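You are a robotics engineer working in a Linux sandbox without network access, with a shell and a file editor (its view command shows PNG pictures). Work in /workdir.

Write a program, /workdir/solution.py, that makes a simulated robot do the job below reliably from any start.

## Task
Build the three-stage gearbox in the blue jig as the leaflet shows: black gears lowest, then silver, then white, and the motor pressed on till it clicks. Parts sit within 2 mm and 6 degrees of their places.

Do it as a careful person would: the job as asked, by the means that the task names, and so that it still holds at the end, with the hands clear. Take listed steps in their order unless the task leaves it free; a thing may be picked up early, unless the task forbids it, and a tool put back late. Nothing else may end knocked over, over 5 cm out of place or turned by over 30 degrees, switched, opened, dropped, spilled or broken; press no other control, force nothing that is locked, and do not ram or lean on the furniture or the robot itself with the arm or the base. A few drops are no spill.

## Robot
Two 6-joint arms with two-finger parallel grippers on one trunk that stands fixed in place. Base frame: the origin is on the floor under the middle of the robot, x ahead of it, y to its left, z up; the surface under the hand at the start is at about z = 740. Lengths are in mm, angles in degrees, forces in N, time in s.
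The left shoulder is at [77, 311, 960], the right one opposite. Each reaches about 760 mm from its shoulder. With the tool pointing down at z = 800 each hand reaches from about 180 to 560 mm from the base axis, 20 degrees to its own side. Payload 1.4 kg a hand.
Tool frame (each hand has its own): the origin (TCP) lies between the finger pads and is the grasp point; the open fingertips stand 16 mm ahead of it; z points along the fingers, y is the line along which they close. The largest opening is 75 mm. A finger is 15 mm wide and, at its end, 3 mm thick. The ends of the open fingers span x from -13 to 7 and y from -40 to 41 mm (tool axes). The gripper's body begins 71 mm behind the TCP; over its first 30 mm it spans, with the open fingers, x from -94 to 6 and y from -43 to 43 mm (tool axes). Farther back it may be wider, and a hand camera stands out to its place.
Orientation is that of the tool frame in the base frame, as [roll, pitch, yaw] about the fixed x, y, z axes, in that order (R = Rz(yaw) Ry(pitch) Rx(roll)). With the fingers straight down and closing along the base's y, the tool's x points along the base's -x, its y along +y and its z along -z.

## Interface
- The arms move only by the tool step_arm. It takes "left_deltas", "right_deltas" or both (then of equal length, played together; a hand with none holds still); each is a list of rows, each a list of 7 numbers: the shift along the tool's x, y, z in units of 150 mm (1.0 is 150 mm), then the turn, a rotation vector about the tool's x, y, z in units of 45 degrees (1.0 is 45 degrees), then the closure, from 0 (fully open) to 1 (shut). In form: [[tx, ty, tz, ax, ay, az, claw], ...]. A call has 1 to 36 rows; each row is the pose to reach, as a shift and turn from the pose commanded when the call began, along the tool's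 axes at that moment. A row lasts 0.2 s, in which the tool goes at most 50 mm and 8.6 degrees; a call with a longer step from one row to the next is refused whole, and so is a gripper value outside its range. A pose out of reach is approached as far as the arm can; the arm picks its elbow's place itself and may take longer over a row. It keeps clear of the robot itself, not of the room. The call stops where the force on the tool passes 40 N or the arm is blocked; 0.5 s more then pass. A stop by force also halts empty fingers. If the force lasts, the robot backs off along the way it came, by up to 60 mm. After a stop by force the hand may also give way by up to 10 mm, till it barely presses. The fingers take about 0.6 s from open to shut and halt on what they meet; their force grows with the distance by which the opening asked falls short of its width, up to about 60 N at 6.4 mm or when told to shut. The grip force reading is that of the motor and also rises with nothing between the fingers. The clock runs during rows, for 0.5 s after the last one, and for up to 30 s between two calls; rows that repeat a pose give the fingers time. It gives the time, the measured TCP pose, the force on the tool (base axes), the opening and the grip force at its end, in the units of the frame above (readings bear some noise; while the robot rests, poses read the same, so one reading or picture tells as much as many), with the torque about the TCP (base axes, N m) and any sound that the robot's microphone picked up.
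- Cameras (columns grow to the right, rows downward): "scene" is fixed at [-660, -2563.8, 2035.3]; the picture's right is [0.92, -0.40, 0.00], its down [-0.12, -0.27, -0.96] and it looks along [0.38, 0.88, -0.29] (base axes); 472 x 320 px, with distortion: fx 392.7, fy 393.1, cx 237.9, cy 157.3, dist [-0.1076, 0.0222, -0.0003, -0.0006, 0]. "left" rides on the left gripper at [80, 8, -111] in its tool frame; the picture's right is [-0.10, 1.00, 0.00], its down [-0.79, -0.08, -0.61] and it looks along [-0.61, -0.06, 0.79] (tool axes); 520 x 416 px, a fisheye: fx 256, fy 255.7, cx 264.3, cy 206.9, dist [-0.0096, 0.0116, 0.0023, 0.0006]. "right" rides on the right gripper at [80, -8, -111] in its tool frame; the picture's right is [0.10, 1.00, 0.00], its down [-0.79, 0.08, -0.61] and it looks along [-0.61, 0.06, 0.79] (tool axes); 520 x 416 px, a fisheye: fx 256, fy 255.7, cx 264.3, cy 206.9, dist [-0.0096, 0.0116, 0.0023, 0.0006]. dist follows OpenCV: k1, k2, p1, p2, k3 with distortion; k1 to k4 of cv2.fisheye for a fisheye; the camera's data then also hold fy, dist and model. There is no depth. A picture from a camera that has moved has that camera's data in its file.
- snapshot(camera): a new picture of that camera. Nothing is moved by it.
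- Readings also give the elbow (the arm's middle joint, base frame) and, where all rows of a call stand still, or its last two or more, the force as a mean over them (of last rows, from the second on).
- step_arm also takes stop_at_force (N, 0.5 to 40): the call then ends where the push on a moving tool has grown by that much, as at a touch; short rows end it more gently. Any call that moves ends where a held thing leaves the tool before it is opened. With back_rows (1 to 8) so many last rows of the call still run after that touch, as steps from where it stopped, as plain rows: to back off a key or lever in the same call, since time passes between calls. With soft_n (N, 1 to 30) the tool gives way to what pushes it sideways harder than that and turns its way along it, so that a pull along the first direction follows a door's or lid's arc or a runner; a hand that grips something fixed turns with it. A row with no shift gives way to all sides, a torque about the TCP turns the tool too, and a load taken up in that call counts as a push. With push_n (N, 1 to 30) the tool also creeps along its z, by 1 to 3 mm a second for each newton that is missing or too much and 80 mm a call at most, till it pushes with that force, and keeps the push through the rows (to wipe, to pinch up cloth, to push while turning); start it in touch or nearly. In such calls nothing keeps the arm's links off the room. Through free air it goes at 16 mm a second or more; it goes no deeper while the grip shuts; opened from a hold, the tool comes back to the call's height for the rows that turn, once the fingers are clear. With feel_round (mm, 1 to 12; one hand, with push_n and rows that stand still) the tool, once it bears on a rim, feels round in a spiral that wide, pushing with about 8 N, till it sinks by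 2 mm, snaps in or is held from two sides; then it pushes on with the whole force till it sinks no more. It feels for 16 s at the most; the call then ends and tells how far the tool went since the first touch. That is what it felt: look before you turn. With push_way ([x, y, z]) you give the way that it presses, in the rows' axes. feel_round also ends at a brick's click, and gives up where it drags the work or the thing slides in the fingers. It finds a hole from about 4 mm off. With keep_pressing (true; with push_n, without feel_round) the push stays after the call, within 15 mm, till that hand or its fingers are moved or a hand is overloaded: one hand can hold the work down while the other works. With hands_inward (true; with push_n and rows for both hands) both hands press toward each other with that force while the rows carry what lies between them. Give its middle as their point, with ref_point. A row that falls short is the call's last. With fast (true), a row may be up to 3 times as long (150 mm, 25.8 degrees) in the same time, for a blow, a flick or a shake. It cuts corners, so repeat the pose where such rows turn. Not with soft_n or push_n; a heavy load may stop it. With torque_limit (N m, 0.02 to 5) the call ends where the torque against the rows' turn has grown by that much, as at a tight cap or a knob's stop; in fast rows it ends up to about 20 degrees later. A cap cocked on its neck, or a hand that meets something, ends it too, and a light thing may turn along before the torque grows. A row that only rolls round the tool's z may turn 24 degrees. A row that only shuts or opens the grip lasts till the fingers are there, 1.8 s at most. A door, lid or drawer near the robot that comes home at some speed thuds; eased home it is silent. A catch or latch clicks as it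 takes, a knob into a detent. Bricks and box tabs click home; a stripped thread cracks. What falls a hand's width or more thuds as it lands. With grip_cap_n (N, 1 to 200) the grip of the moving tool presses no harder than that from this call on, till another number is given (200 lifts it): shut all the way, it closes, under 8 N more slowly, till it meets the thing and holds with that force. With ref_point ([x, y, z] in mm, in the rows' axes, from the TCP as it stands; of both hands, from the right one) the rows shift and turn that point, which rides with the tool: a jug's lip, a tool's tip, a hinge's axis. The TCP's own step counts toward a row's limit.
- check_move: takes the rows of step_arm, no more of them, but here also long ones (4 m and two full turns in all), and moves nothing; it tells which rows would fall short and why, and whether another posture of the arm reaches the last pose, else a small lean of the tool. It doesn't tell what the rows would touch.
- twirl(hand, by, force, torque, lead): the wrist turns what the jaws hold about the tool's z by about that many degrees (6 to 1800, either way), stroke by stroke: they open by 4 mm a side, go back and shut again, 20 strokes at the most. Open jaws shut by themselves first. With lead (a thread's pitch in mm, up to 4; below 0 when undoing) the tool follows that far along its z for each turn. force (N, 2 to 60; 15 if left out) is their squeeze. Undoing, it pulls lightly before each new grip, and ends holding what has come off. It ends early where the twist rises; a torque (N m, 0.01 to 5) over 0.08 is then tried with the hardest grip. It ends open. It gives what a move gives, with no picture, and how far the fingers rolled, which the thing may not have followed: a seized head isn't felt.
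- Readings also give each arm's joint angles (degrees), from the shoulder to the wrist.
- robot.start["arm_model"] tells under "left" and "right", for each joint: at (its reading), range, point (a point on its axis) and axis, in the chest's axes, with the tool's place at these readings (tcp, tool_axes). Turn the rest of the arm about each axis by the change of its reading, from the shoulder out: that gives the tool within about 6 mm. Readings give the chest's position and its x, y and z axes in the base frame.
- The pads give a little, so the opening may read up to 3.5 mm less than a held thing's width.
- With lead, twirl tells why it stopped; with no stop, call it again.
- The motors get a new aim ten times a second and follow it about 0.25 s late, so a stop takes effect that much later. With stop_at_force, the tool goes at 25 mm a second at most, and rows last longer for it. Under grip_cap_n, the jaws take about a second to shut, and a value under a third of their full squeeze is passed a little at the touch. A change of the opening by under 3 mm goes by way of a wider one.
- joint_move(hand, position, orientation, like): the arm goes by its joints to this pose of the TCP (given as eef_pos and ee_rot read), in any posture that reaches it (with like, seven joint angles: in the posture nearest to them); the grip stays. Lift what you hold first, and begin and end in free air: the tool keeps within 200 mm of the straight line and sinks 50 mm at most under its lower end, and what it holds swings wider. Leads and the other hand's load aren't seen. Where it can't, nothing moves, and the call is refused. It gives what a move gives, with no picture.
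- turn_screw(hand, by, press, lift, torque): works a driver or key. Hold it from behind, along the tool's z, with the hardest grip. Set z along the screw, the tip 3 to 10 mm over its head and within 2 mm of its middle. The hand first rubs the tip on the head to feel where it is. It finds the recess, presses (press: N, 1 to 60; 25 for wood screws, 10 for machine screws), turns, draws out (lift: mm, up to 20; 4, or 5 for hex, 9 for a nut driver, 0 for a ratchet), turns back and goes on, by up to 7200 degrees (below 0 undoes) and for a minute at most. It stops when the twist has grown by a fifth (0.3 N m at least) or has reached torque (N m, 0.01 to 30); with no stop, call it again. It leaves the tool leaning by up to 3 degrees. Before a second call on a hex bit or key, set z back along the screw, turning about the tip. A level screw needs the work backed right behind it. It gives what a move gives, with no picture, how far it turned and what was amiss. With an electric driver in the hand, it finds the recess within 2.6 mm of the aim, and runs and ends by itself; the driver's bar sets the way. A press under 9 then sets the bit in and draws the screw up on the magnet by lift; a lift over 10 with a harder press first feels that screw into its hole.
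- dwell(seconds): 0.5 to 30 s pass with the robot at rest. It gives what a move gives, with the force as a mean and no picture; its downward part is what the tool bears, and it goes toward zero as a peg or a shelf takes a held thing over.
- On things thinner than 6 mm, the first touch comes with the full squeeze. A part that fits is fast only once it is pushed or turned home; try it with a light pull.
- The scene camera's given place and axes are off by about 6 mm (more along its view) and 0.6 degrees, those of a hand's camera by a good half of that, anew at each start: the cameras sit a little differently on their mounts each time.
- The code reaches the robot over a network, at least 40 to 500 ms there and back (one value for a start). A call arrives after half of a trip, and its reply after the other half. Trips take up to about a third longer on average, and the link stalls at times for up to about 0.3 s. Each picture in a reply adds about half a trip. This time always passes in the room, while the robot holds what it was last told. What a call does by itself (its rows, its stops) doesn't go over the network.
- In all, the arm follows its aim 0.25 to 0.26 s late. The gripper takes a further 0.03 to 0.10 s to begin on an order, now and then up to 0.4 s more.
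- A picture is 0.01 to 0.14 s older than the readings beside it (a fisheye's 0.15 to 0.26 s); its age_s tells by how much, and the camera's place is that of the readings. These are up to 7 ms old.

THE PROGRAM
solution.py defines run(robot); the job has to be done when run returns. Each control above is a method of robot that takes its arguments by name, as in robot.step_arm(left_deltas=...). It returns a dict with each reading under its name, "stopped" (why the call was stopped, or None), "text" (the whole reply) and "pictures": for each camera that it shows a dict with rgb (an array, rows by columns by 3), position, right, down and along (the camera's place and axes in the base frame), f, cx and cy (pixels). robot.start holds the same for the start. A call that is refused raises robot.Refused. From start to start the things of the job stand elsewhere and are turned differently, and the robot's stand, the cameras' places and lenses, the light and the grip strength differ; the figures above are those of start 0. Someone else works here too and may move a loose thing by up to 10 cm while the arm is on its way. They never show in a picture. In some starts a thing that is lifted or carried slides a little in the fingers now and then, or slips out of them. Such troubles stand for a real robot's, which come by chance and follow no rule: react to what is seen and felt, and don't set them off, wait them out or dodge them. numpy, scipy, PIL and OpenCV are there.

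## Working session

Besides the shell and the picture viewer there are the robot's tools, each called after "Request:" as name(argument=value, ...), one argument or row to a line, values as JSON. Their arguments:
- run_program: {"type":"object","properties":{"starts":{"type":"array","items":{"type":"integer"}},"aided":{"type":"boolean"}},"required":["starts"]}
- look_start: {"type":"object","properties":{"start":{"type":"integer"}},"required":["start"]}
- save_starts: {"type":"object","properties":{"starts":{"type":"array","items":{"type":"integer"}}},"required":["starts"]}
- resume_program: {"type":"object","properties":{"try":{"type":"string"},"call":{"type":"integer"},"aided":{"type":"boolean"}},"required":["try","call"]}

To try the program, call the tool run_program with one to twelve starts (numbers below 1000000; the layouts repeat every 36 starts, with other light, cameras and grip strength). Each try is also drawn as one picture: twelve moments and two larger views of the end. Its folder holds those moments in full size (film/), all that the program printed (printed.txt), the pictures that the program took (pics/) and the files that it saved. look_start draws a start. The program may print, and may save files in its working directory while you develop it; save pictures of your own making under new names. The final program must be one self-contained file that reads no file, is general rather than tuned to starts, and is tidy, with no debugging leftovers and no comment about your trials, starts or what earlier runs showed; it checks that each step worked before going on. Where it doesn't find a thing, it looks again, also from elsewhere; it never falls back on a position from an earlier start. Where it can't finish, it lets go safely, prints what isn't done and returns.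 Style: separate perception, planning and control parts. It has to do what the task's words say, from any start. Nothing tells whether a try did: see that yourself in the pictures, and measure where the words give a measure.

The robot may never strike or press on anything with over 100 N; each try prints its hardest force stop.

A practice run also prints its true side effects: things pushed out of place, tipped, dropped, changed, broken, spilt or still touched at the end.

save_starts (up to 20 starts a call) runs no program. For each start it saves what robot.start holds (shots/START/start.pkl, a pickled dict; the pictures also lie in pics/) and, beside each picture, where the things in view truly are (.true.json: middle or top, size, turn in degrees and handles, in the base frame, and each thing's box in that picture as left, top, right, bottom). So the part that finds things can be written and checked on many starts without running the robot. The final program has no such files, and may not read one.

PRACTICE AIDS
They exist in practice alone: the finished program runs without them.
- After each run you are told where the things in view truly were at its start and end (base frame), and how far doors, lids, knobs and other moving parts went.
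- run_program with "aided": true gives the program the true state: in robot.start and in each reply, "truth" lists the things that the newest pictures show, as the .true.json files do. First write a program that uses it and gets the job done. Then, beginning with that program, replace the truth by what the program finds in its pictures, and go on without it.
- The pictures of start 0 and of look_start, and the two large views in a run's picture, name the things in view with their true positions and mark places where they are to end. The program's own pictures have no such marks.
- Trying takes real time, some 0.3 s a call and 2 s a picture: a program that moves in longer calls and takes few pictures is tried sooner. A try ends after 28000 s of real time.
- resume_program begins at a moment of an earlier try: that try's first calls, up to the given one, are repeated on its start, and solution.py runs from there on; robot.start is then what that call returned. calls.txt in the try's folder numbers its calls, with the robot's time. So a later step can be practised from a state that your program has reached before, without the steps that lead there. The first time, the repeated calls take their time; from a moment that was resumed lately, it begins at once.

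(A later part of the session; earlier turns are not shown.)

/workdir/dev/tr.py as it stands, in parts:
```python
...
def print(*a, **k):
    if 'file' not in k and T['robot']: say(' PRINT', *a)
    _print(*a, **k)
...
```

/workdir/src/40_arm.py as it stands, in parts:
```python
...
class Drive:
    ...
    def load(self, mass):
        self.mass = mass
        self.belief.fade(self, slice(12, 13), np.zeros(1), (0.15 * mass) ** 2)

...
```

View /workdir/runs/031_start74/film.png

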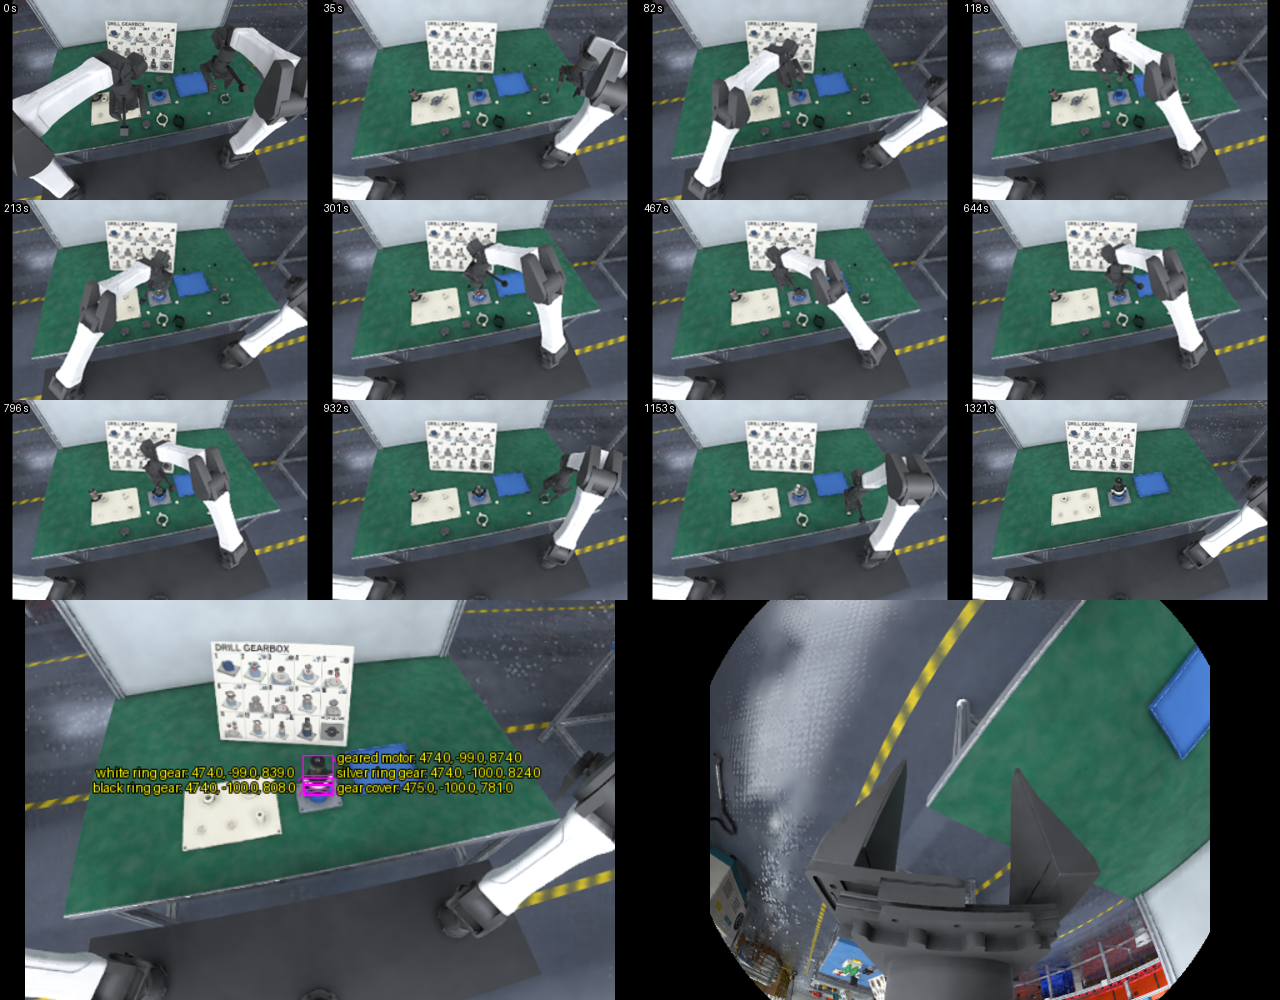

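```bash
cd /workdir && for s in 88 90 73 94 74 83 77; do echo -n "$s: "; awk '/== STEP/{if(l!="")printf "%s:%s ", n, l; n=$4; l=""} /see .* (carrier|spindle) .*TRUE/{ if ($4=="carrier"||$4=="spindle") if ($3!="inspect" && $3!="pick") {y=$(NF-2); y=((y+90+60+720)%120)-60; for(i=1;i<NF;i++) if($i=="yaw"){e=$(i+1);break}; l=sprintf("%+d/%+.0f",y,e)} } END{printf "%s:%s\n", n, l}' runs/031_start$s/trace.txt; done
```

```text
88: 4:+1/-1 5:-1/-2 6:+0/+4 7:+0/+3 8:+0/+3 9:+1/+1 10:+1/-2 11:-1/-1 12:-1/-1 13:-1/-1 14:+1/-0 15:+3/+0 16:+3/+5 17:+2/+4 18:+2/+4
90: 4:-1/-0 5:-2/-1 6:-3/-4 7:-3/-3 8:-3/-4 9:+3/+2 10:-1/-1 11:-2/-3 12:-2/-3 13:-3/-3 14:-1/+0 15:+2/+0 16:-4/-8 17:-4/-6 18:-5/-6
73: 4:-3/-5 5:-2/-0 6:-1/-3 7:-2/-2 8:-2/-2 9:+2/+5 10:+2/+1 11:+0/-0 12:+0/-0 13:+0/-0 14:-4/-1 15:-1/-2 16:-6/-6 17:-5/-7 18:-5/-7
94: 4:-2/-6 5:+0/-1 6:+2/+3 7:+2/+3 8:+3/+3 9:+1/+2 10:+0/-2 11:+0/+0 12:+0/+0 13:+0/+0 14:-2/-2 15:+1/-2 16:+0/+1 17:+1/+2 18:+1/+2
74: 4:-4/-3 5:-1/-2 6:+1/+0 7:+1/+1 8:+1/+1 9:+0/+0 10:-2/-3 11:-1/-2 12:-1/-2 13:-1/-2 14:+1/+2 15:+2/+2 16:-9/-6 17:-8/-7 18:-8/-7
83: 4:+1/+2 5:+2/+3 6:+2/+3 7:+2/+3 8:+2/+3 9:-1/+1 10:+0/+0 11:+1/+0 12:+1/+1 13:+1/+0 14:-3/-0 15:-3/-3 16:-3/-6 17:-3/-6 18:-3/-6
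77: 4:+1/+1 5:-2/-4 6:+0/-4 7:+0/-3 8:+0/-3 9:-5/-6 10:-2/-3 11:
```

```bash
cd /workdir && for s in 73 74; do sed -n '/STEP 16/,/STEP 17/p' runs/031_start$s/trace.txt | sed -n '/take/,$p' | grep -v "see .* jig\|see .*ring" | grep -v "see \(hover\|insert\|has_gone_home\) planet" | cut -c1-150; grep "SEAT silver ring" runs/031_start$s/trace.txt | cut -c60-160; done; python3 - <<'E'
import pickle,numpy as np
for s,a,b in ((73,604,622),(74,0,0)):
    st,log,notes=pickle.load(open(f'/workdir/runs/031_start{s}/rec.pkl','rb'))
    print([ (i+1) for i,l in enumerate(log) if l[0]=='step_arm' and isinstance(l[2],dict) and l[2].get('truth')][:5])
E
```

```text
 588     take planet tips -0.2
 592      see insert carrier 0.87/4  [ 425.9 -150.9  819.7] yaw -1.7 tilt 0.0 TRUE pl [425.0, -150.0] z820 yaw -91 tilt 0
 592      held planet 0.74/1 0.79  [ 0.3  0.2  0.1  0.1 -0.1  0. ] [ 417.1 -161.4  854.8] yaw -121.2 tilt 0.1 TRUE wh [416.0, -160.0] z854 yaw 12 tilt
 592    hover 9.5 [0. 0.] q [ 23.  28.  80.  62.  -2. -14.]
 594      settle 0.55 in 1 [-0.92 -0.15  0.05 -0.13  0.12  0.02] [ 0.04 -0.54  0.01  0.27  0.16  3.04]
 596      see hover carrier 0.83/2  [ 425.8 -150.9  819.7] yaw -2.0 tilt 0.1 TRUE pl [425.0, -150.0] z820 yaw -91 tilt 0
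 596      held planet 0.63/1 0.74  [-0.1 -0.  -0.1  0.1 -0.1  0. ] [ 418.8 -163.5  847.6] yaw -124.8 tilt 0.8 TRUE wh [417.0, -163.0] z847 yaw 8 tilt 
 598      settle 0.31 in 2 [-0.22 -0.47  0.15  0.22  0.26  2.79] [-0.19  0.18  0.05  0.44  0.31  5.53]
 599     dip 8.9 -> 8.4 [ 0.32 -0.14 -5.04  0.69 -0.04  5.42] lack 0.01
 600     dip 4.0 -> 3.9 [ 1.68  0.14 -1.1   0.96 -0.65  5.4 ] lack 0.01
 601      settle 0.58 in 1 [ 2.53 -0.39  1.76  0.98 -0.69  7.17] [ 0.45  0.02  1.74  1.   -0.29  5.65]
 602     grip 23.0 -> 22.5 [ 416.74 -165.73  851.83]
 605      see has_gone_home carrier 0.79/3  [ 425.3 -151.2  819.7] yaw -5.5 tilt 0.1 TRUE pl [423.0, -150.0] z820 yaw -96 tilt 0
 605    SEAT planet 0.81/0.5 [-2.74 -1.78  4.35  1.07  1.65 -0.02] [ 414.8 -163.5  834.1] yaw -126.7 tilt 0.0 TRUE wh [413.0, -162.0] z834 yaw 3 tilt 
 605 == STEP 17 white ring clock 1092 cpu 64 []
 0.15  0.47] [ 425.6 -151.2  814.9] yaw 89.0 tilt 0.1 TRUE si [424.0, -150.0] z814 yaw 90 tilt 0
 614     take planet tips -0.3
 618      see insert carrier 0.78/2  [ 476.3 -100.9  819.6] yaw 1.6 tilt 0.1 TRUE pl [475.0, -100.0] z820 yaw -88 tilt 0
 618      held planet 0.71/2 0.74  [ 0.8  0.7  0.2  0.  -0.1 -0. ] [ 468.2 -112.5  856.8] yaw -118.8 tilt 0.3 TRUE wh [466.0, -112.0] z857 yaw -107 ti
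 618    hover 9.5 [0. 0.] q [ 25.  46.  51.  77.  -5. -14.]
 620      settle 0.41 in 1 [ 0.06 -1.78  0.49 -0.03 -0.09 -0.19] [ 0.09 -0.29  0.63  0.84  0.2   2.64]
 622      see hover carrier 0.83/3  [ 476.2 -100.9  819.6] yaw 1.9 tilt 0.1 TRUE pl [475.0, -100.0] z820 yaw -88 tilt 0
 622      held planet 0.68/2 0.80  [-0.2 -0.1 -0.1 -0.1  0.1 -0. ] [ 469.8 -114.4  846.9] yaw -121.1 tilt 0.9 TRUE wh [468.0, -114.0] z847 yaw -109 ti
 624      settle 0.35 in 2 [-0.12 -0.24  0.68  0.94  0.11  2.99] [ 0.   -0.11  0.37  1.34  0.33  5.51]
 625     dip 8.6 -> 6.0 [ 0.53 -0.37 -7.15  1.48  0.13  5.43] lack 0.06
 627     press 5 [ 2.89  0.73 -0.08  2.01 -0.82  5.4 ] False
 630      settle 1.26 in 3 [ 2.6   1.12  2.85  1.93 -0.87  3.15] [ 1.06  0.45  2.23  1.78 -0.6   3.2 ]
 631     grip 23.0 -> 23.0 [ 466.64 -115.44  850.99]
 634      see has_gone_home carrier 0.60/3  [ 474.4 -101.2  819.6] yaw -6.4 tilt 0.1 TRUE pl [473.0, -101.0] z820 yaw -99 tilt 0
 634    SEAT planet 0.88/0.1 [-2.59 -2.05  5.11 -1.72  1.72 -0.01] [ 464.1 -114.1  834.1] yaw -127.0 tilt 0.1 TRUE wh [463.0, -113.0] z834 yaw -121 ti
 634 == STEP 17 white ring clock 1193 cpu 63 []
 0.34 -0.23] [ 476.5 -101.4  814.2] yaw 89.6 tilt 0.3 TRUE si [474.0, -100.0] z814 yaw 90 tilt 0
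[1, 2, 5, 8, 11]
[1, 2, 5, 8, 11]
```

```bash
cd /workdir; wc -l src/*.py; cat src/50_job.py
```

```text
   100 src/00_head.py
   144 src/10_solids.py
   156 src/11_things.py
    77 src/12_chain.py
    62 src/20_picture.py
   135 src/21_belief.py
   131 src/22_edges.py
   142 src/23_colours.py
   188 src/24_bench.py
   218 src/25_search.py
    65 src/30_space.py
   203 src/31_planner.py
   258 src/40_arm.py
   562 src/50_job.py
  2441 total


# ================================================================ the job

@dataclass(eq=False)
class Seat:
    """Where a part belongs: at its home in the jig's frame, resting on the part in another seat.

    Coming down, the part meets a pin, a bore or a dowel at each of the entry heights. It is let
    go at the release height, and may then lie beside its home by the play, a twist.
    """
    name: str
    kind: Kind
    base: 'Seat'
    home: np.ndarray
    entries: tuple = ()
    release: float = 1.0
    play: tuple = (.3, .3, .2, .15, .15, .5)
    colour: str = None
    part: Thing = None

    @property
    def offset(self):
        return inverse(self.base.home) @ self.home

    @property
    def pose(self):
        return self.base.part.pose @ self.offset

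    def mismatch(self, part):
        """How far a part's shade is from the colour that the seat needs."""
        darkest, lightest = PLANET_SHADES.get(self.colour, (-np.inf, np.inf))
        return max(darkest - part.shade, 0, part.shade - lightest)

    def suits(self, part):
        """Whether a part may be one for this seat. A gear's colour is sure only from close by."""
        return part.kind is self.kind and not (part.inspected and self.mismatch(part))


def leaflet():
    """The jig and then the seats, in the order of the leaflet's steps. One pin of each disc points away from the robot."""
    pins = turn('z', -90)
    jig = Seat('jig', JIG, None, np.eye(4))
    housing = Seat('cover', COVER, jig, shift(z=22), (14, DOWEL_LENGTH))
    disc = Seat('spindle', SPINDLE, housing, pins @ shift(z=13), (46,), 3, (.3, .3, .2, .1, .1, 3))
    seats = [jig, housing, Seat('bearing', BEARING, housing, shift(z=51), (5,), 2), disc]
    for colour, ring, planet_height, ring_height in zip(PLANET_SHADES, RINGS, (64, 79, 94), (56, 74, 89)):
        if colour != 'black':
            disc = Seat(f'carrier for the {colour} stage', CARRIER, jig, pins @ shift(z=planet_height - 14.5), (9,), 4.5, (1, 1, .2, .2, .2, 3))
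            seats.append(disc)
        for number, angle in enumerate(PIN_ANGLES, 1):
            home = pins @ turn('z', angle) @ shift(PIN_CIRCLE, 0, planet_height)
            seats.append(Seat(f'{colour} planet {number}', PLANET, disc, home, (PIN_LENGTH,), 2, (.4, .4, .3, .3, .3, 1), colour))
        housing = Seat(ring.name, ring, housing, shift(z=ring_height), (planet_height + 9.5 - ring_height, DOWEL_LENGTH))
        seats.append(housing)
    return seats + [Seat('motor', MOTOR, housing, shift(z=95), (7,), 0)]


class Scout:
    """Takes the arms' cameras round the bench."""
    SURVEY = [(0, 310, 0), (-36, 330, 0), (-38, 500, 15), (-10, 500, 15), (20, 500, 15), (36, 310, 0)]
    JIG_VIEWS = [(240, 0, 10, 10), (220, 55, 15, 15), (200, 30, 30, 20), (220, -30, 30, 10), (230, -55, 10, 25), (250, 0, 0, 35)]

    def __init__(self, bench, arms, planner):
        self.bench, self.arms, self.planner = bench, arms, planner
        self.rounds = 0

    def park(self, arm):
        goal = arm.chain.solve(hand_pose(arm.chain, 65 * arm.side, 330, 980, 0))
        if abs(arm.q - goal).max() > 5:
            arm.move(*self.planner.route(arm, goal))

    def go(self, arm, q):
        """Takes an arm to a posture, with the other arm out of the way."""
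        self.park(self.arms[arm is self.arms[0]])
        arm.move(*self.planner.route(arm, q), rest=2)

    def pictures(self, arm, postures):
        """A picture from each of the postures that the arm can get to."""
        for q in postures:
            if q is None:
                continue
            try:
                self.go(arm, q)
            except Setback as setback:
                print(f'A view is left out: {setback}.')
            else:
                yield arm.picture()

    def survey(self):
        """Pictures of the whole bench, each time from other places."""
        swing, roll = wrap(12 * self.rounds, 36), 25 * (self.rounds % 2)
        self.rounds += 1
        return [picture for arm in self.arms for picture in self.pictures(arm, [
            arm.chain.solve(hand_pose(arm.chain, (azimuth + swing) * arm.side, radius, TABLE + 190, pitch, roll))
            for azimuth, radius, pitch in self.SURVEY])]

    def calibrate(self, arm, jig, earlier):
        """Learns an arm's errors, and the jig's place, from views of the jig all round."""
        pictures, seen = [picture for picture in earlier if picture.sensor is arm.sensor], 0
        for picture in self.pictures(arm, (self.planner.view(arm, jig.middle() + (0, 0, 10), *view) for view in self.JIG_VIEWS)):
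            seen += self.bench.observe(picture, jig).good
            pictures.append(picture)
        if seen >= 3:
            self.bench.see_fingers(pictures)
        return seen >= 3

    def find_jig(self, pictures):
        """Picks the jig from the pictures one by one, as the cameras do not agree yet."""
        options = []
        for picture in pictures:
            for guess in Finder(self.bench, [picture]).find([JIG]):
                options.append((guess.density * guess.gain, guess.thing.pose))
                self.bench.forget(guess.thing)
        if not options:
            return None
        pose = max(options, key=lambda option: option[0])[1]
        yaw = 90 + wrap(heading(pose[:3, 0]) - 90, 180)
        return self.bench.add(Thing(JIG, shift(*pose[:2, 3], TABLE) @ turn('z', yaw)), [15, 15, .1, .03, .03, 7])

    def explore(self):
        """Finds the jig, calibrates both arms on it, and finds everything else."""
        for _ in range(3):
            pictures = self.survey()
            jig = self.find_jig(pictures)
            if jig and all(self.calibrate(arm, jig, pictures) for arm in self.arms[::-1]):
                self.bench.table = Table()
                finder = Finder(self.bench, pictures)
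                finder.find_fixtures(jig)
                finder.find_parts()
                if any(map(self.bench.lacks, PARTS)):
                    Finder(self.bench, self.survey()).find_parts()
                return jig
            if jig:
                self.bench.forget(jig)
        raise Setback('the jig is not to be found')

    def look_round(self, point, kind):
        """Looks round a point from up to three sides, till no part of a kind is lacking."""
        arm = min(self.arms, key=lambda arm: length(point - arm.chain.base) - 60 * (length(point - arm.tool()[:3, 3]) < 200))
        point = np.r_[point[:2], TABLE]
        for picture in self.pictures(arm, (self.planner.view(arm, point, 290, roll, 5, 5) for roll in (0, 60, -60))):
            Finder(self.bench, [picture]).find_parts()
            if not self.bench.lacks(kind):
                return

    def look_everywhere(self, kind):
        """Finds all loose parts anew. If one of a kind is still lacking, mirages and toppled gears get a chance."""
        pictures = self.survey()
        for part in self.bench.loose_parts():
            self.bench.forget(part)
        finder = Finder(self.bench, pictures)
        finder.find_parts()
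        if self.bench.lacks(kind):
            self.bench.mirages.clear()
            self.bench.gear_fell |= kind is PLANET
            finder.find_parts()


class Fitter:
    """Takes parts from the bench and fits them, one at a time."""
    TRIES, HOVER, SINK, SQUEEZE = 10, 4.0, 5.0, 6.5
    PROBES = [(0, 0), (0, 0), (-1.6, 0), (1.6, 0), (0, 1.6), (0, -1.6)]
    HAND_WEIGHTS = (1, 1, .1, .25, .25, .15)

    def __init__(self, bench, planner, scout, seats):
        self.bench, self.planner, self.scout, self.seats = bench, planner, scout, seats
        self.arm, self.part, self.handicaps = scout.arms[0], None, np.zeros(2)

    @property
    def holding(self):
        return bool(self.part and self.part.holder)

    @property
    def stack(self):
        return [seat.part for seat in self.seats if seat.part]

    def housing(self):
        """The top part of the housing, or the bare jig."""
        return [thing for thing in self.stack if thing.kind.period == 180][-1]

    def on_stack(self, part):
        return length((part.middle() - self.stack[0].middle())[:2]) < 32

    def fit(self, seat):
        """Fits a part to its seat, trying again after each setback, and then rather with the other arm."""
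        setbacks, self.handicaps = 0, np.zeros(2)
        for tries in range(self.TRIES):
            try:
                if setbacks:
                    self.recover(seat, regrip=setbacks > 1 or seat.kind is PLANET)
                if not self.holding and not (self.part and self.part.fitted):
                    setbacks = 0
                    self.fetch(seat, wary=tries % 3 == 2)
                inserting = self.holding
                if inserting:
                    self.insert(seat)
                if self.has_gone_home(felt=inserting and 'thud' not in self.arm.heard):
                    seat.part, self.part = self.part, None
                    return
                print(f'The {seat.name} has not gone home.')
                setbacks = 0
            except Setback as setback:
                print(f'The {seat.name} is tried again: {setback}.')
                setbacks += 1
            self.handicaps[self.scout.arms.index(self.arm)] += 2 * tries
        raise Setback(f'the {seat.name} could not be fitted')

    def recover(self, seat, regrip):
        """Backs the working hand off. A part that it does not hold is looked for anew: at its
        seat if it was last over the stack, otherwise round where it was."""
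        arm, part = self.arm, self.part
        if not part:
            return
        arm.grip(arm.asked_opening)
        if self.holding and arm.opening < part.kind.width - 4:
            self.let_go(Planner.RELEASE_GAP)
        if arm.tool()[2, 3] < TABLE + 190:
            arm.rise(35 if self.holding else max(35, part.highest() + 25 - arm.fingertips()[2]))
        if self.holding:
            if regrip:
                self.set_down(self.planner.spare_pose(arm, part))
        elif self.on_stack(part):
            self.bench.put(part, seat.base.part, seat.offset, seat.play)
        else:
            if not part.inspected:
                self.bench.mirages.append(part)
            self.lose_part()

    def lose_part(self):
        """Forgets where the part was, and looks round that place for it."""
        part, self.part = self.part, None
        self.bench.forget(part)
        self.bench.gear_fell |= part.kind is PLANET
        self.scout.look_round(part.middle(), part.kind)

    # ------------------------------------------------------------ fetching a part

    def choose(self, seat):
        """The loose part for a seat; if none is known, it is looked for. The darkest gears go first."""
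        if not any(map(seat.suits, self.bench.loose_parts())):
            self.part = None
            self.scout.look_everywhere(seat.kind)
        parts = list(filter(seat.suits, self.bench.loose_parts()))
        if not parts:
            raise Setback('it is not to be found')
        return min(parts, key=lambda part: (not self.on_stack(part), seat.mismatch(part) > 0.3,
                                            part.shade * bool(seat.colour) - 0.25 * (part is self.part)))

    def fetch(self, seat, wary):
        """Ends with the part for a seat in a hand, gripped in a way that suits the seat.
        The arm that has had a look at it is favoured, more so with each look."""
        relays, seen, handicaps, rounds = 0, None, self.handicaps.copy(), self.scout.rounds
        for _ in range(20):
            if self.scout.rounds > rounds + 1:
                break
            part = self.part = self.choose(seat)
            plan = self.planner.plan(part, shift(z=seat.release) @ seat.pose, handicaps, relays, wary)
            arm = self.arm = plan.arm
            above = shift(z=max(42, part.kind.shape.height - part.kind.grip_height + 22)) @ part.pose @ plan.grasp
            way = difference(above, arm.tool())
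            arm.asked_opening = min(part.kind.width + Planner.PICK_GAP, Gripper.WIDEST)
            if part is not seen or length(way[:3]) > 12 or length(way[3:]) > 12:
                in_doubt = part is not seen and part.kind is PLANET and self.bench.gear_fell
                overhead = self.planner.view(arm, part.middle(), 230, 0, 5, 5) if in_doubt else None
                self.scout.go(arm, arm.aim(above) if overhead is None else overhead)
            if part is not seen or length(way[:3]) > 60:
                again, seen = part.inspected, self.inspect()
                handicaps = handicaps * again + (2 + 10 * again) * np.array([other is not arm for other in self.scout.arms])
            elif plan.stroke is not None:
                self.rake(plan)
                wary = False
            else:
                self.pick(plan.grasp)
                if plan.relay is None:
                    return
                self.set_down(plan.relay)
                relays, seen, handicaps = relays + 1, None, np.zeros(2)
        raise Setback('it could not be taken')

    def inspect(self):
        """Finds the part anew from close by, and returns it. If it has gone, it is looked for nearby."""
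        part, picture = self.part, self.arm.picture()
        if self.on_stack(part):
            self.bench.loosen(part, Bench.LOOSE)
            self.bench.observe(picture, part)
            return part
        self.bench.forget(part)
        self.part = Finder(self.bench, [picture]).find_near(part)
        if self.part:
            self.part.inspected = not (part.kind is PLANET and self.part.toppled())
        else:
            self.bench.mirages.append(part)
            self.scout.look_round(part.middle(), part.kind)
        return self.part

    def rake(self, plan):
        """Draws the part along with shut fingers, and looks where it has got to."""
        arm, part = self.arm, self.part
        start = part.pose @ plan.grasp
        arm.grip(0)
        arm.poise(start, arm.fingertips(), 10, self.HAND_WEIGHTS, 1.5, 4)
        arm.dip(arm.fingertips(), (arm.tool() - start)[2, 3] + 8)
        arm.glide(shift(*plan.stroke - (0, 0, 8)) @ start, 0.1, free=False)
        arm.rise(50)
        arm.grip(Gripper.WIDEST)
        part.place = shift(*plan.stroke / 2) @ part.place
        self.lose_part()

    def pick(self, grasp):
        """Grips the part and lifts it. Flat parts leave little room, so the floor is felt for first."""
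        arm, part, kind = self.arm, self.part, self.part.kind
        arm.poise(part.pose @ grasp, arm.fingertips(), 10, self.HAND_WEIGHTS, 2.5, 1)
        fit = self.bench.observe(arm.picture(), part)
        if not fit.good and (fit.support < 0.36 or fit.surprise > 6):
            raise Setback('it is not under the hand')
        if kind in SMALL_PARTS and not self.on_stack(part) and not part.toppled():
            self.feel_floor(grasp)
        for tries in itertools.count():
            error = arm.error(part.pose @ grasp, arm.fingertips())
            if abs(error[2]) < kind.grip_slack and length(error[:2]) < 3.5:
                break
            if tries > 6:
                raise Setback('the fingers do not get down beside it')
            arm.poise(part.pose @ grasp, arm.fingertips(), 8, self.HAND_WEIGHTS, 0.9, 4)
            arm.dip(arm.fingertips(), -arm.error(part.pose @ grasp, arm.fingertips())[2], free=True)
        arm.grip(kind.width - self.SQUEEZE)
        if not -3.5 < arm.opening - kind.width < 2:
            arm.grip(kind.width + Planner.PICK_GAP)
            raise Setback('the fingers did not close on it')
        self.bench.take(part, arm.sensor)
        arm.drive.load(kind.mass)
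        arm.rise(55 if kind is SPINDLE else 30)

    def feel_floor(self, grasp):
        """Lowers the open fingers beside the part till they rest on the floor."""
        arm, part = self.arm, self.part
        arm.poise(shift(z=-part.kind.grip_height) @ part.pose @ grasp, arm.fingertips(), 11, self.HAND_WEIGHTS, 0.9, 4)
        arm.dip(arm.fingertips(), arm.fingertips()[2] - part.pose[2, 3] + 3)
        for depth in (7, 7, 10, 14, 18):
            before = arm.fingertips()[2]
            arm.dip(arm.fingertips(), depth)
            if before - 1.5 < arm.fingertips()[2] < part.pose[2, 3] + 4:
                self.bench.touch_floor(part, arm.sensor)
                return
        raise Setback('the fingers do not get down to the floor')

    def check_grip(self, picture):
        """Finds the held part in a picture; it may have slid in the fingers, or out of them."""
        if self.arm.opening < self.part.kind.width - 4:
            raise Setback('it has slipped out of the fingers')
        self.bench.follow_grip(picture, self.part)

    def let_go(self, gap):
        """Opens the fingers by a gap."""
        part = self.part
        part.place, part.holder = part.pose, None
        self.arm.drive.load(0)
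        self.arm.grip(part.kind.width + gap)

    def set_down(self, pose):
        """Lays the held part on the mat."""
        arm, part = self.arm, self.part
        self.scout.go(arm, arm.aim(shift(z=25) @ pose @ inverse(part.place)))
        self.check_grip(arm.picture())
        arm.poise(pose @ inverse(part.place), part.pose[:3, 3], self.HOVER + 1, (.2, .2, .15, .8, .8, .1), 0.9, 4)
        arm.dip(part.pose[:3, 3], (part.pose - pose)[2, 3] + self.SINK)
        self.let_go(Planner.PICK_GAP)
        part.place = shift(*(part.pose - pose)[:2, 3]) @ pose
        self.bench.belief.reset(part, np.diag(Bench.UPRIGHT ** 2))
        arm.rise(part.kind.shape.height - part.kind.grip_height + 20)

    # ------------------------------------------------------------ fitting it

    def look_at_stack(self):
        """Takes a picture and learns from the jig, the top housing part and the top disc in it.
        While a disc is being filled, its gears show how it is turned."""
        picture, stack = self.arm.picture(), self.stack
        discs = [thing for thing in stack if thing.kind.period == 120]
        gears = stack[stack.index(discs[-1]) + 1:] if self.part.kind is PLANET else []
        for thing in dict.fromkeys([stack[0], self.housing(), *gears, *discs[-1:]]):
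            self.bench.observe(picture, thing)
        return picture

    def insert(self, seat):
        """Takes the held part to its seat and lets it go there. A motor that has clicked on stays on."""
        arm, part = self.arm, self.part
        alike = turn('z', np.arange(0, 360, part.kind.period or 10))
        raised = shift(z=seat.release + 3) @ seat.pose
        part.place = part.place @ inverse(self.planner.best_pose(arm, part, raised @ alike, True)) @ raised
        top = max(thing.highest() for thing in self.stack)
        self.scout.go(arm, arm.aim(self.tool_over(seat, top - seat.pose[2, 3] + 12)))
        self.check_grip(self.look_at_stack())
        arm.heard = ''
        try:
            for entry in seat.entries:
                self.enter(seat, entry)
            if part.kind is MOTOR:
                self.click_on()
            else:
                self.lower(seat)
        except Setback:
            if not arm.clicked:
                raise
        self.free_fingers()
        self.unsettle(seat.base, 5)
        self.bench.put(part, seat.base.part, seat.offset, seat.play)
        self.let_go(Planner.RELEASE_GAP)
        arm.rise(part.kind.shape.height - part.kind.grip_height + 22)

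    def free_fingers(self):
        """Lifts the fingertips out of the ring round a carrier: opened there, they would wedge in it."""
        arm, part = self.arm, self.part
        for _ in range(4 * (part.kind is CARRIER)):
            depth = self.housing().highest() - DOWEL_LENGTH - arm.fingertips()[2]
            if depth < -1:
                arm.grip(part.kind.width + Planner.RELEASE_GAP)
                if arm.opening > arm.asked_opening - 3:
                    return
                arm.grip(part.kind.width - self.SQUEEZE)
            arm.rise(max(depth + 2.5, 2), 0.1)

    def unsettle(self, seat, yaw):
        """Allows for a disc's having been pushed about within its play and turned, with its gears."""
        if seat.kind.period == 120:
            self.bench.loosen(seat.part, (0.7 * seat.play[0], 0.7 * seat.play[1], 0, 0, 0, yaw))
            for rider in self.seats:
                if rider.base is seat and rider.part:
                    self.bench.put(rider.part, seat.part, rider.offset, rider.play)

    def tool_over(self, seat, height, aside=(0, 0)):
        """The tool's pose that holds the part at a height over its seat."""
        return shift(*aside, height) @ seat.pose @ inverse(self.part.place)

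    def height(self, seat):
        return self.part.pose[2, 3] - seat.pose[2, 3]

    def tip(self):
        """The middle of the held part's face that meets the stack."""
        return apply(self.part.pose, (0, 0, {COVER: 25, MOTOR: 5}.get(self.part.kind, 0)))

    def weights(self):
        """How much each of the six errors of the held part's pose matters."""
        tilt = 0.15 + self.part.kind.shape.radius / 150
        return 1, 1, .15, tilt, tilt, {0: .02, 120: .3, 180: .6}[self.part.kind.period]

    def hover(self, seat, entry, aside):
        """Brings the held part onto the shoulder's arc through an entry."""
        if entry == seat.entries[0]:
            self.arm.poise(self.tool_over(seat, entry, aside), self.tip(), self.HOVER, self.weights(), 0.8, 3)
            self.check_grip(self.look_at_stack())
        self.arm.poise(self.tool_over(seat, entry, aside), self.tip(), self.HOVER, self.weights(), 0.45, 6)

    def enter(self, seat, entry):
        """Lowers the held part past an entry. If it stays on top, it is tried a little aside.
        A part that only binds on the dowels drops home when it is let go."""
        arm, dowels = self.arm, entry == DOWEL_LENGTH
        outward = turn('z', heading(self.tip() - arm.chain.base))[:2, :2]
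        inside = entry - min(2.5, entry / 3)
        for tries, probe in enumerate(self.PROBES[:2] if dowels else self.PROBES):
            if tries:
                self.unsettle(seat.base, 2)
                arm.rise(7, 0.1)
            self.hover(seat, entry, outward @ probe)
            arm.dip(self.tip(), self.height(seat) - entry + self.SINK)
            if self.height(seat) > inside:
                arm.press(self.tip(), 5)
            if self.height(seat) < inside or arm.clicked:
                return
            self.bench.touch(self.part, seat.base.part, seat.pose[2, 3] + entry - 0.4)
        if not dowels:
            raise Setback('it does not go in')

    def lower(self, seat):
        """Takes the part on down to its release height. What has play is drawn to the middle of it."""
        if self.height(seat) > seat.release + 10:
            self.arm.glide(self.tool_over(seat, seat.release), 0.06, free=False)
        self.sink(seat)
        if seat.kind in (SPINDLE, CARRIER, PLANET):
            goal = shift(z=seat.release + 1) @ self.stack[0].pose @ seat.home @ inverse(self.part.place)
            self.arm.settle(goal, self.tip(), np.diag(self.weights()), 0.8, 3)
            self.sink(seat)
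        if seat.kind is PLANET and self.height(seat) > seat.release + 2.7:
            raise Setback('it does not go down')

    def sink(self, seat):
        for _ in range(2):
            if self.height(seat) > seat.release + 2.5:
                self.arm.dip(self.tip(), self.height(seat) - seat.release + 1)

    def click_on(self):
        """Presses the motor on, harder each time, till it has clicked."""
        for force in (6, 12, 20):
            self.arm.press(self.tip(), force)
            if self.arm.clicked:
                return
        raise Setback('it does not click')

    def has_gone_home(self, felt):
        """Looks whether the part sits in its seat; in doubt, from other sides too. The motor has
        to have clicked. A part that shows only faintly counts if it was felt to go in."""
        arm, part = self.arm, self.part
        if part.kind is MOTOR and arm.clicked:
            return True
        fits, offsets, allowed = [], [], {180: 1.8, 120: 3.0, 0: 3.6}[part.kind.period]
        least, glimpsed = (0.6, False) if part.kind is PLANET else (Fit.LEAST_SUPPORT, True)
        for roll in (0, 50, -50):
            if roll or not felt:
                view = self.planner.view(arm, part.middle(), 190, roll, 5, 20)
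                if view is None:
                    continue
                self.scout.go(arm, view)
            picture = self.look_at_stack()
            if part.kind is PLANET:
                glimpsed |= self.bench.observe(picture, part).good
            fit, offset = self.bench.misplacement(picture, part)
            if fit.support > least:
                fits.append(fit)
                offsets.append(offset)
                if part.kind is not MOTOR and (felt or len(fits) > 1) and np.median(offsets) < allowed * (1 if roll else 0.8):
                    return True
        if fits:
            part.place, part.fitted = max(fits, key=lambda fit: fit.support).pose, False
            self.bench.belief.reset(part, np.diag(Bench.LOOSE ** 2))
        elif felt and glimpsed:
            return True
        else:
            self.lose_part()
        return False

    def build(self):
        """Fills the seats that are still empty, in their order."""
        if not self.stack:
            self.seats[0].part = self.scout.explore()
        for seat in self.seats:
            if not seat.part:
                self.fit(seat)

    def withdraw(self):
        """Sets down what a hand may still hold, and takes both hands clear."""
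        for _ in range(3):
            try:
                if self.holding:
                    self.recover(next(seat for seat in self.seats if not seat.part), regrip=True)
                for arm in self.scout.arms:
                    self.scout.park(arm)
                return
            except Setback as setback:
                print(f'The hands are not clear yet: {setback}.')


def run(robot):
    bench, seats = Bench(), leaflet()
    arms = [Arm(robot, name, bench.belief) for name in ('right', 'left')]
    planner = Planner(bench, arms)
    fitter = Fitter(bench, planner, Scout(bench, arms, planner), seats)
    try:
        fitter.build()
        print('The gearbox is built.')
    except Setback as setback:
        print(f'Not finished: {setback}. Still to fit:', ', '.join(seat.name for seat in seats[1:] if not seat.part))
    fitter.withdraw()
```

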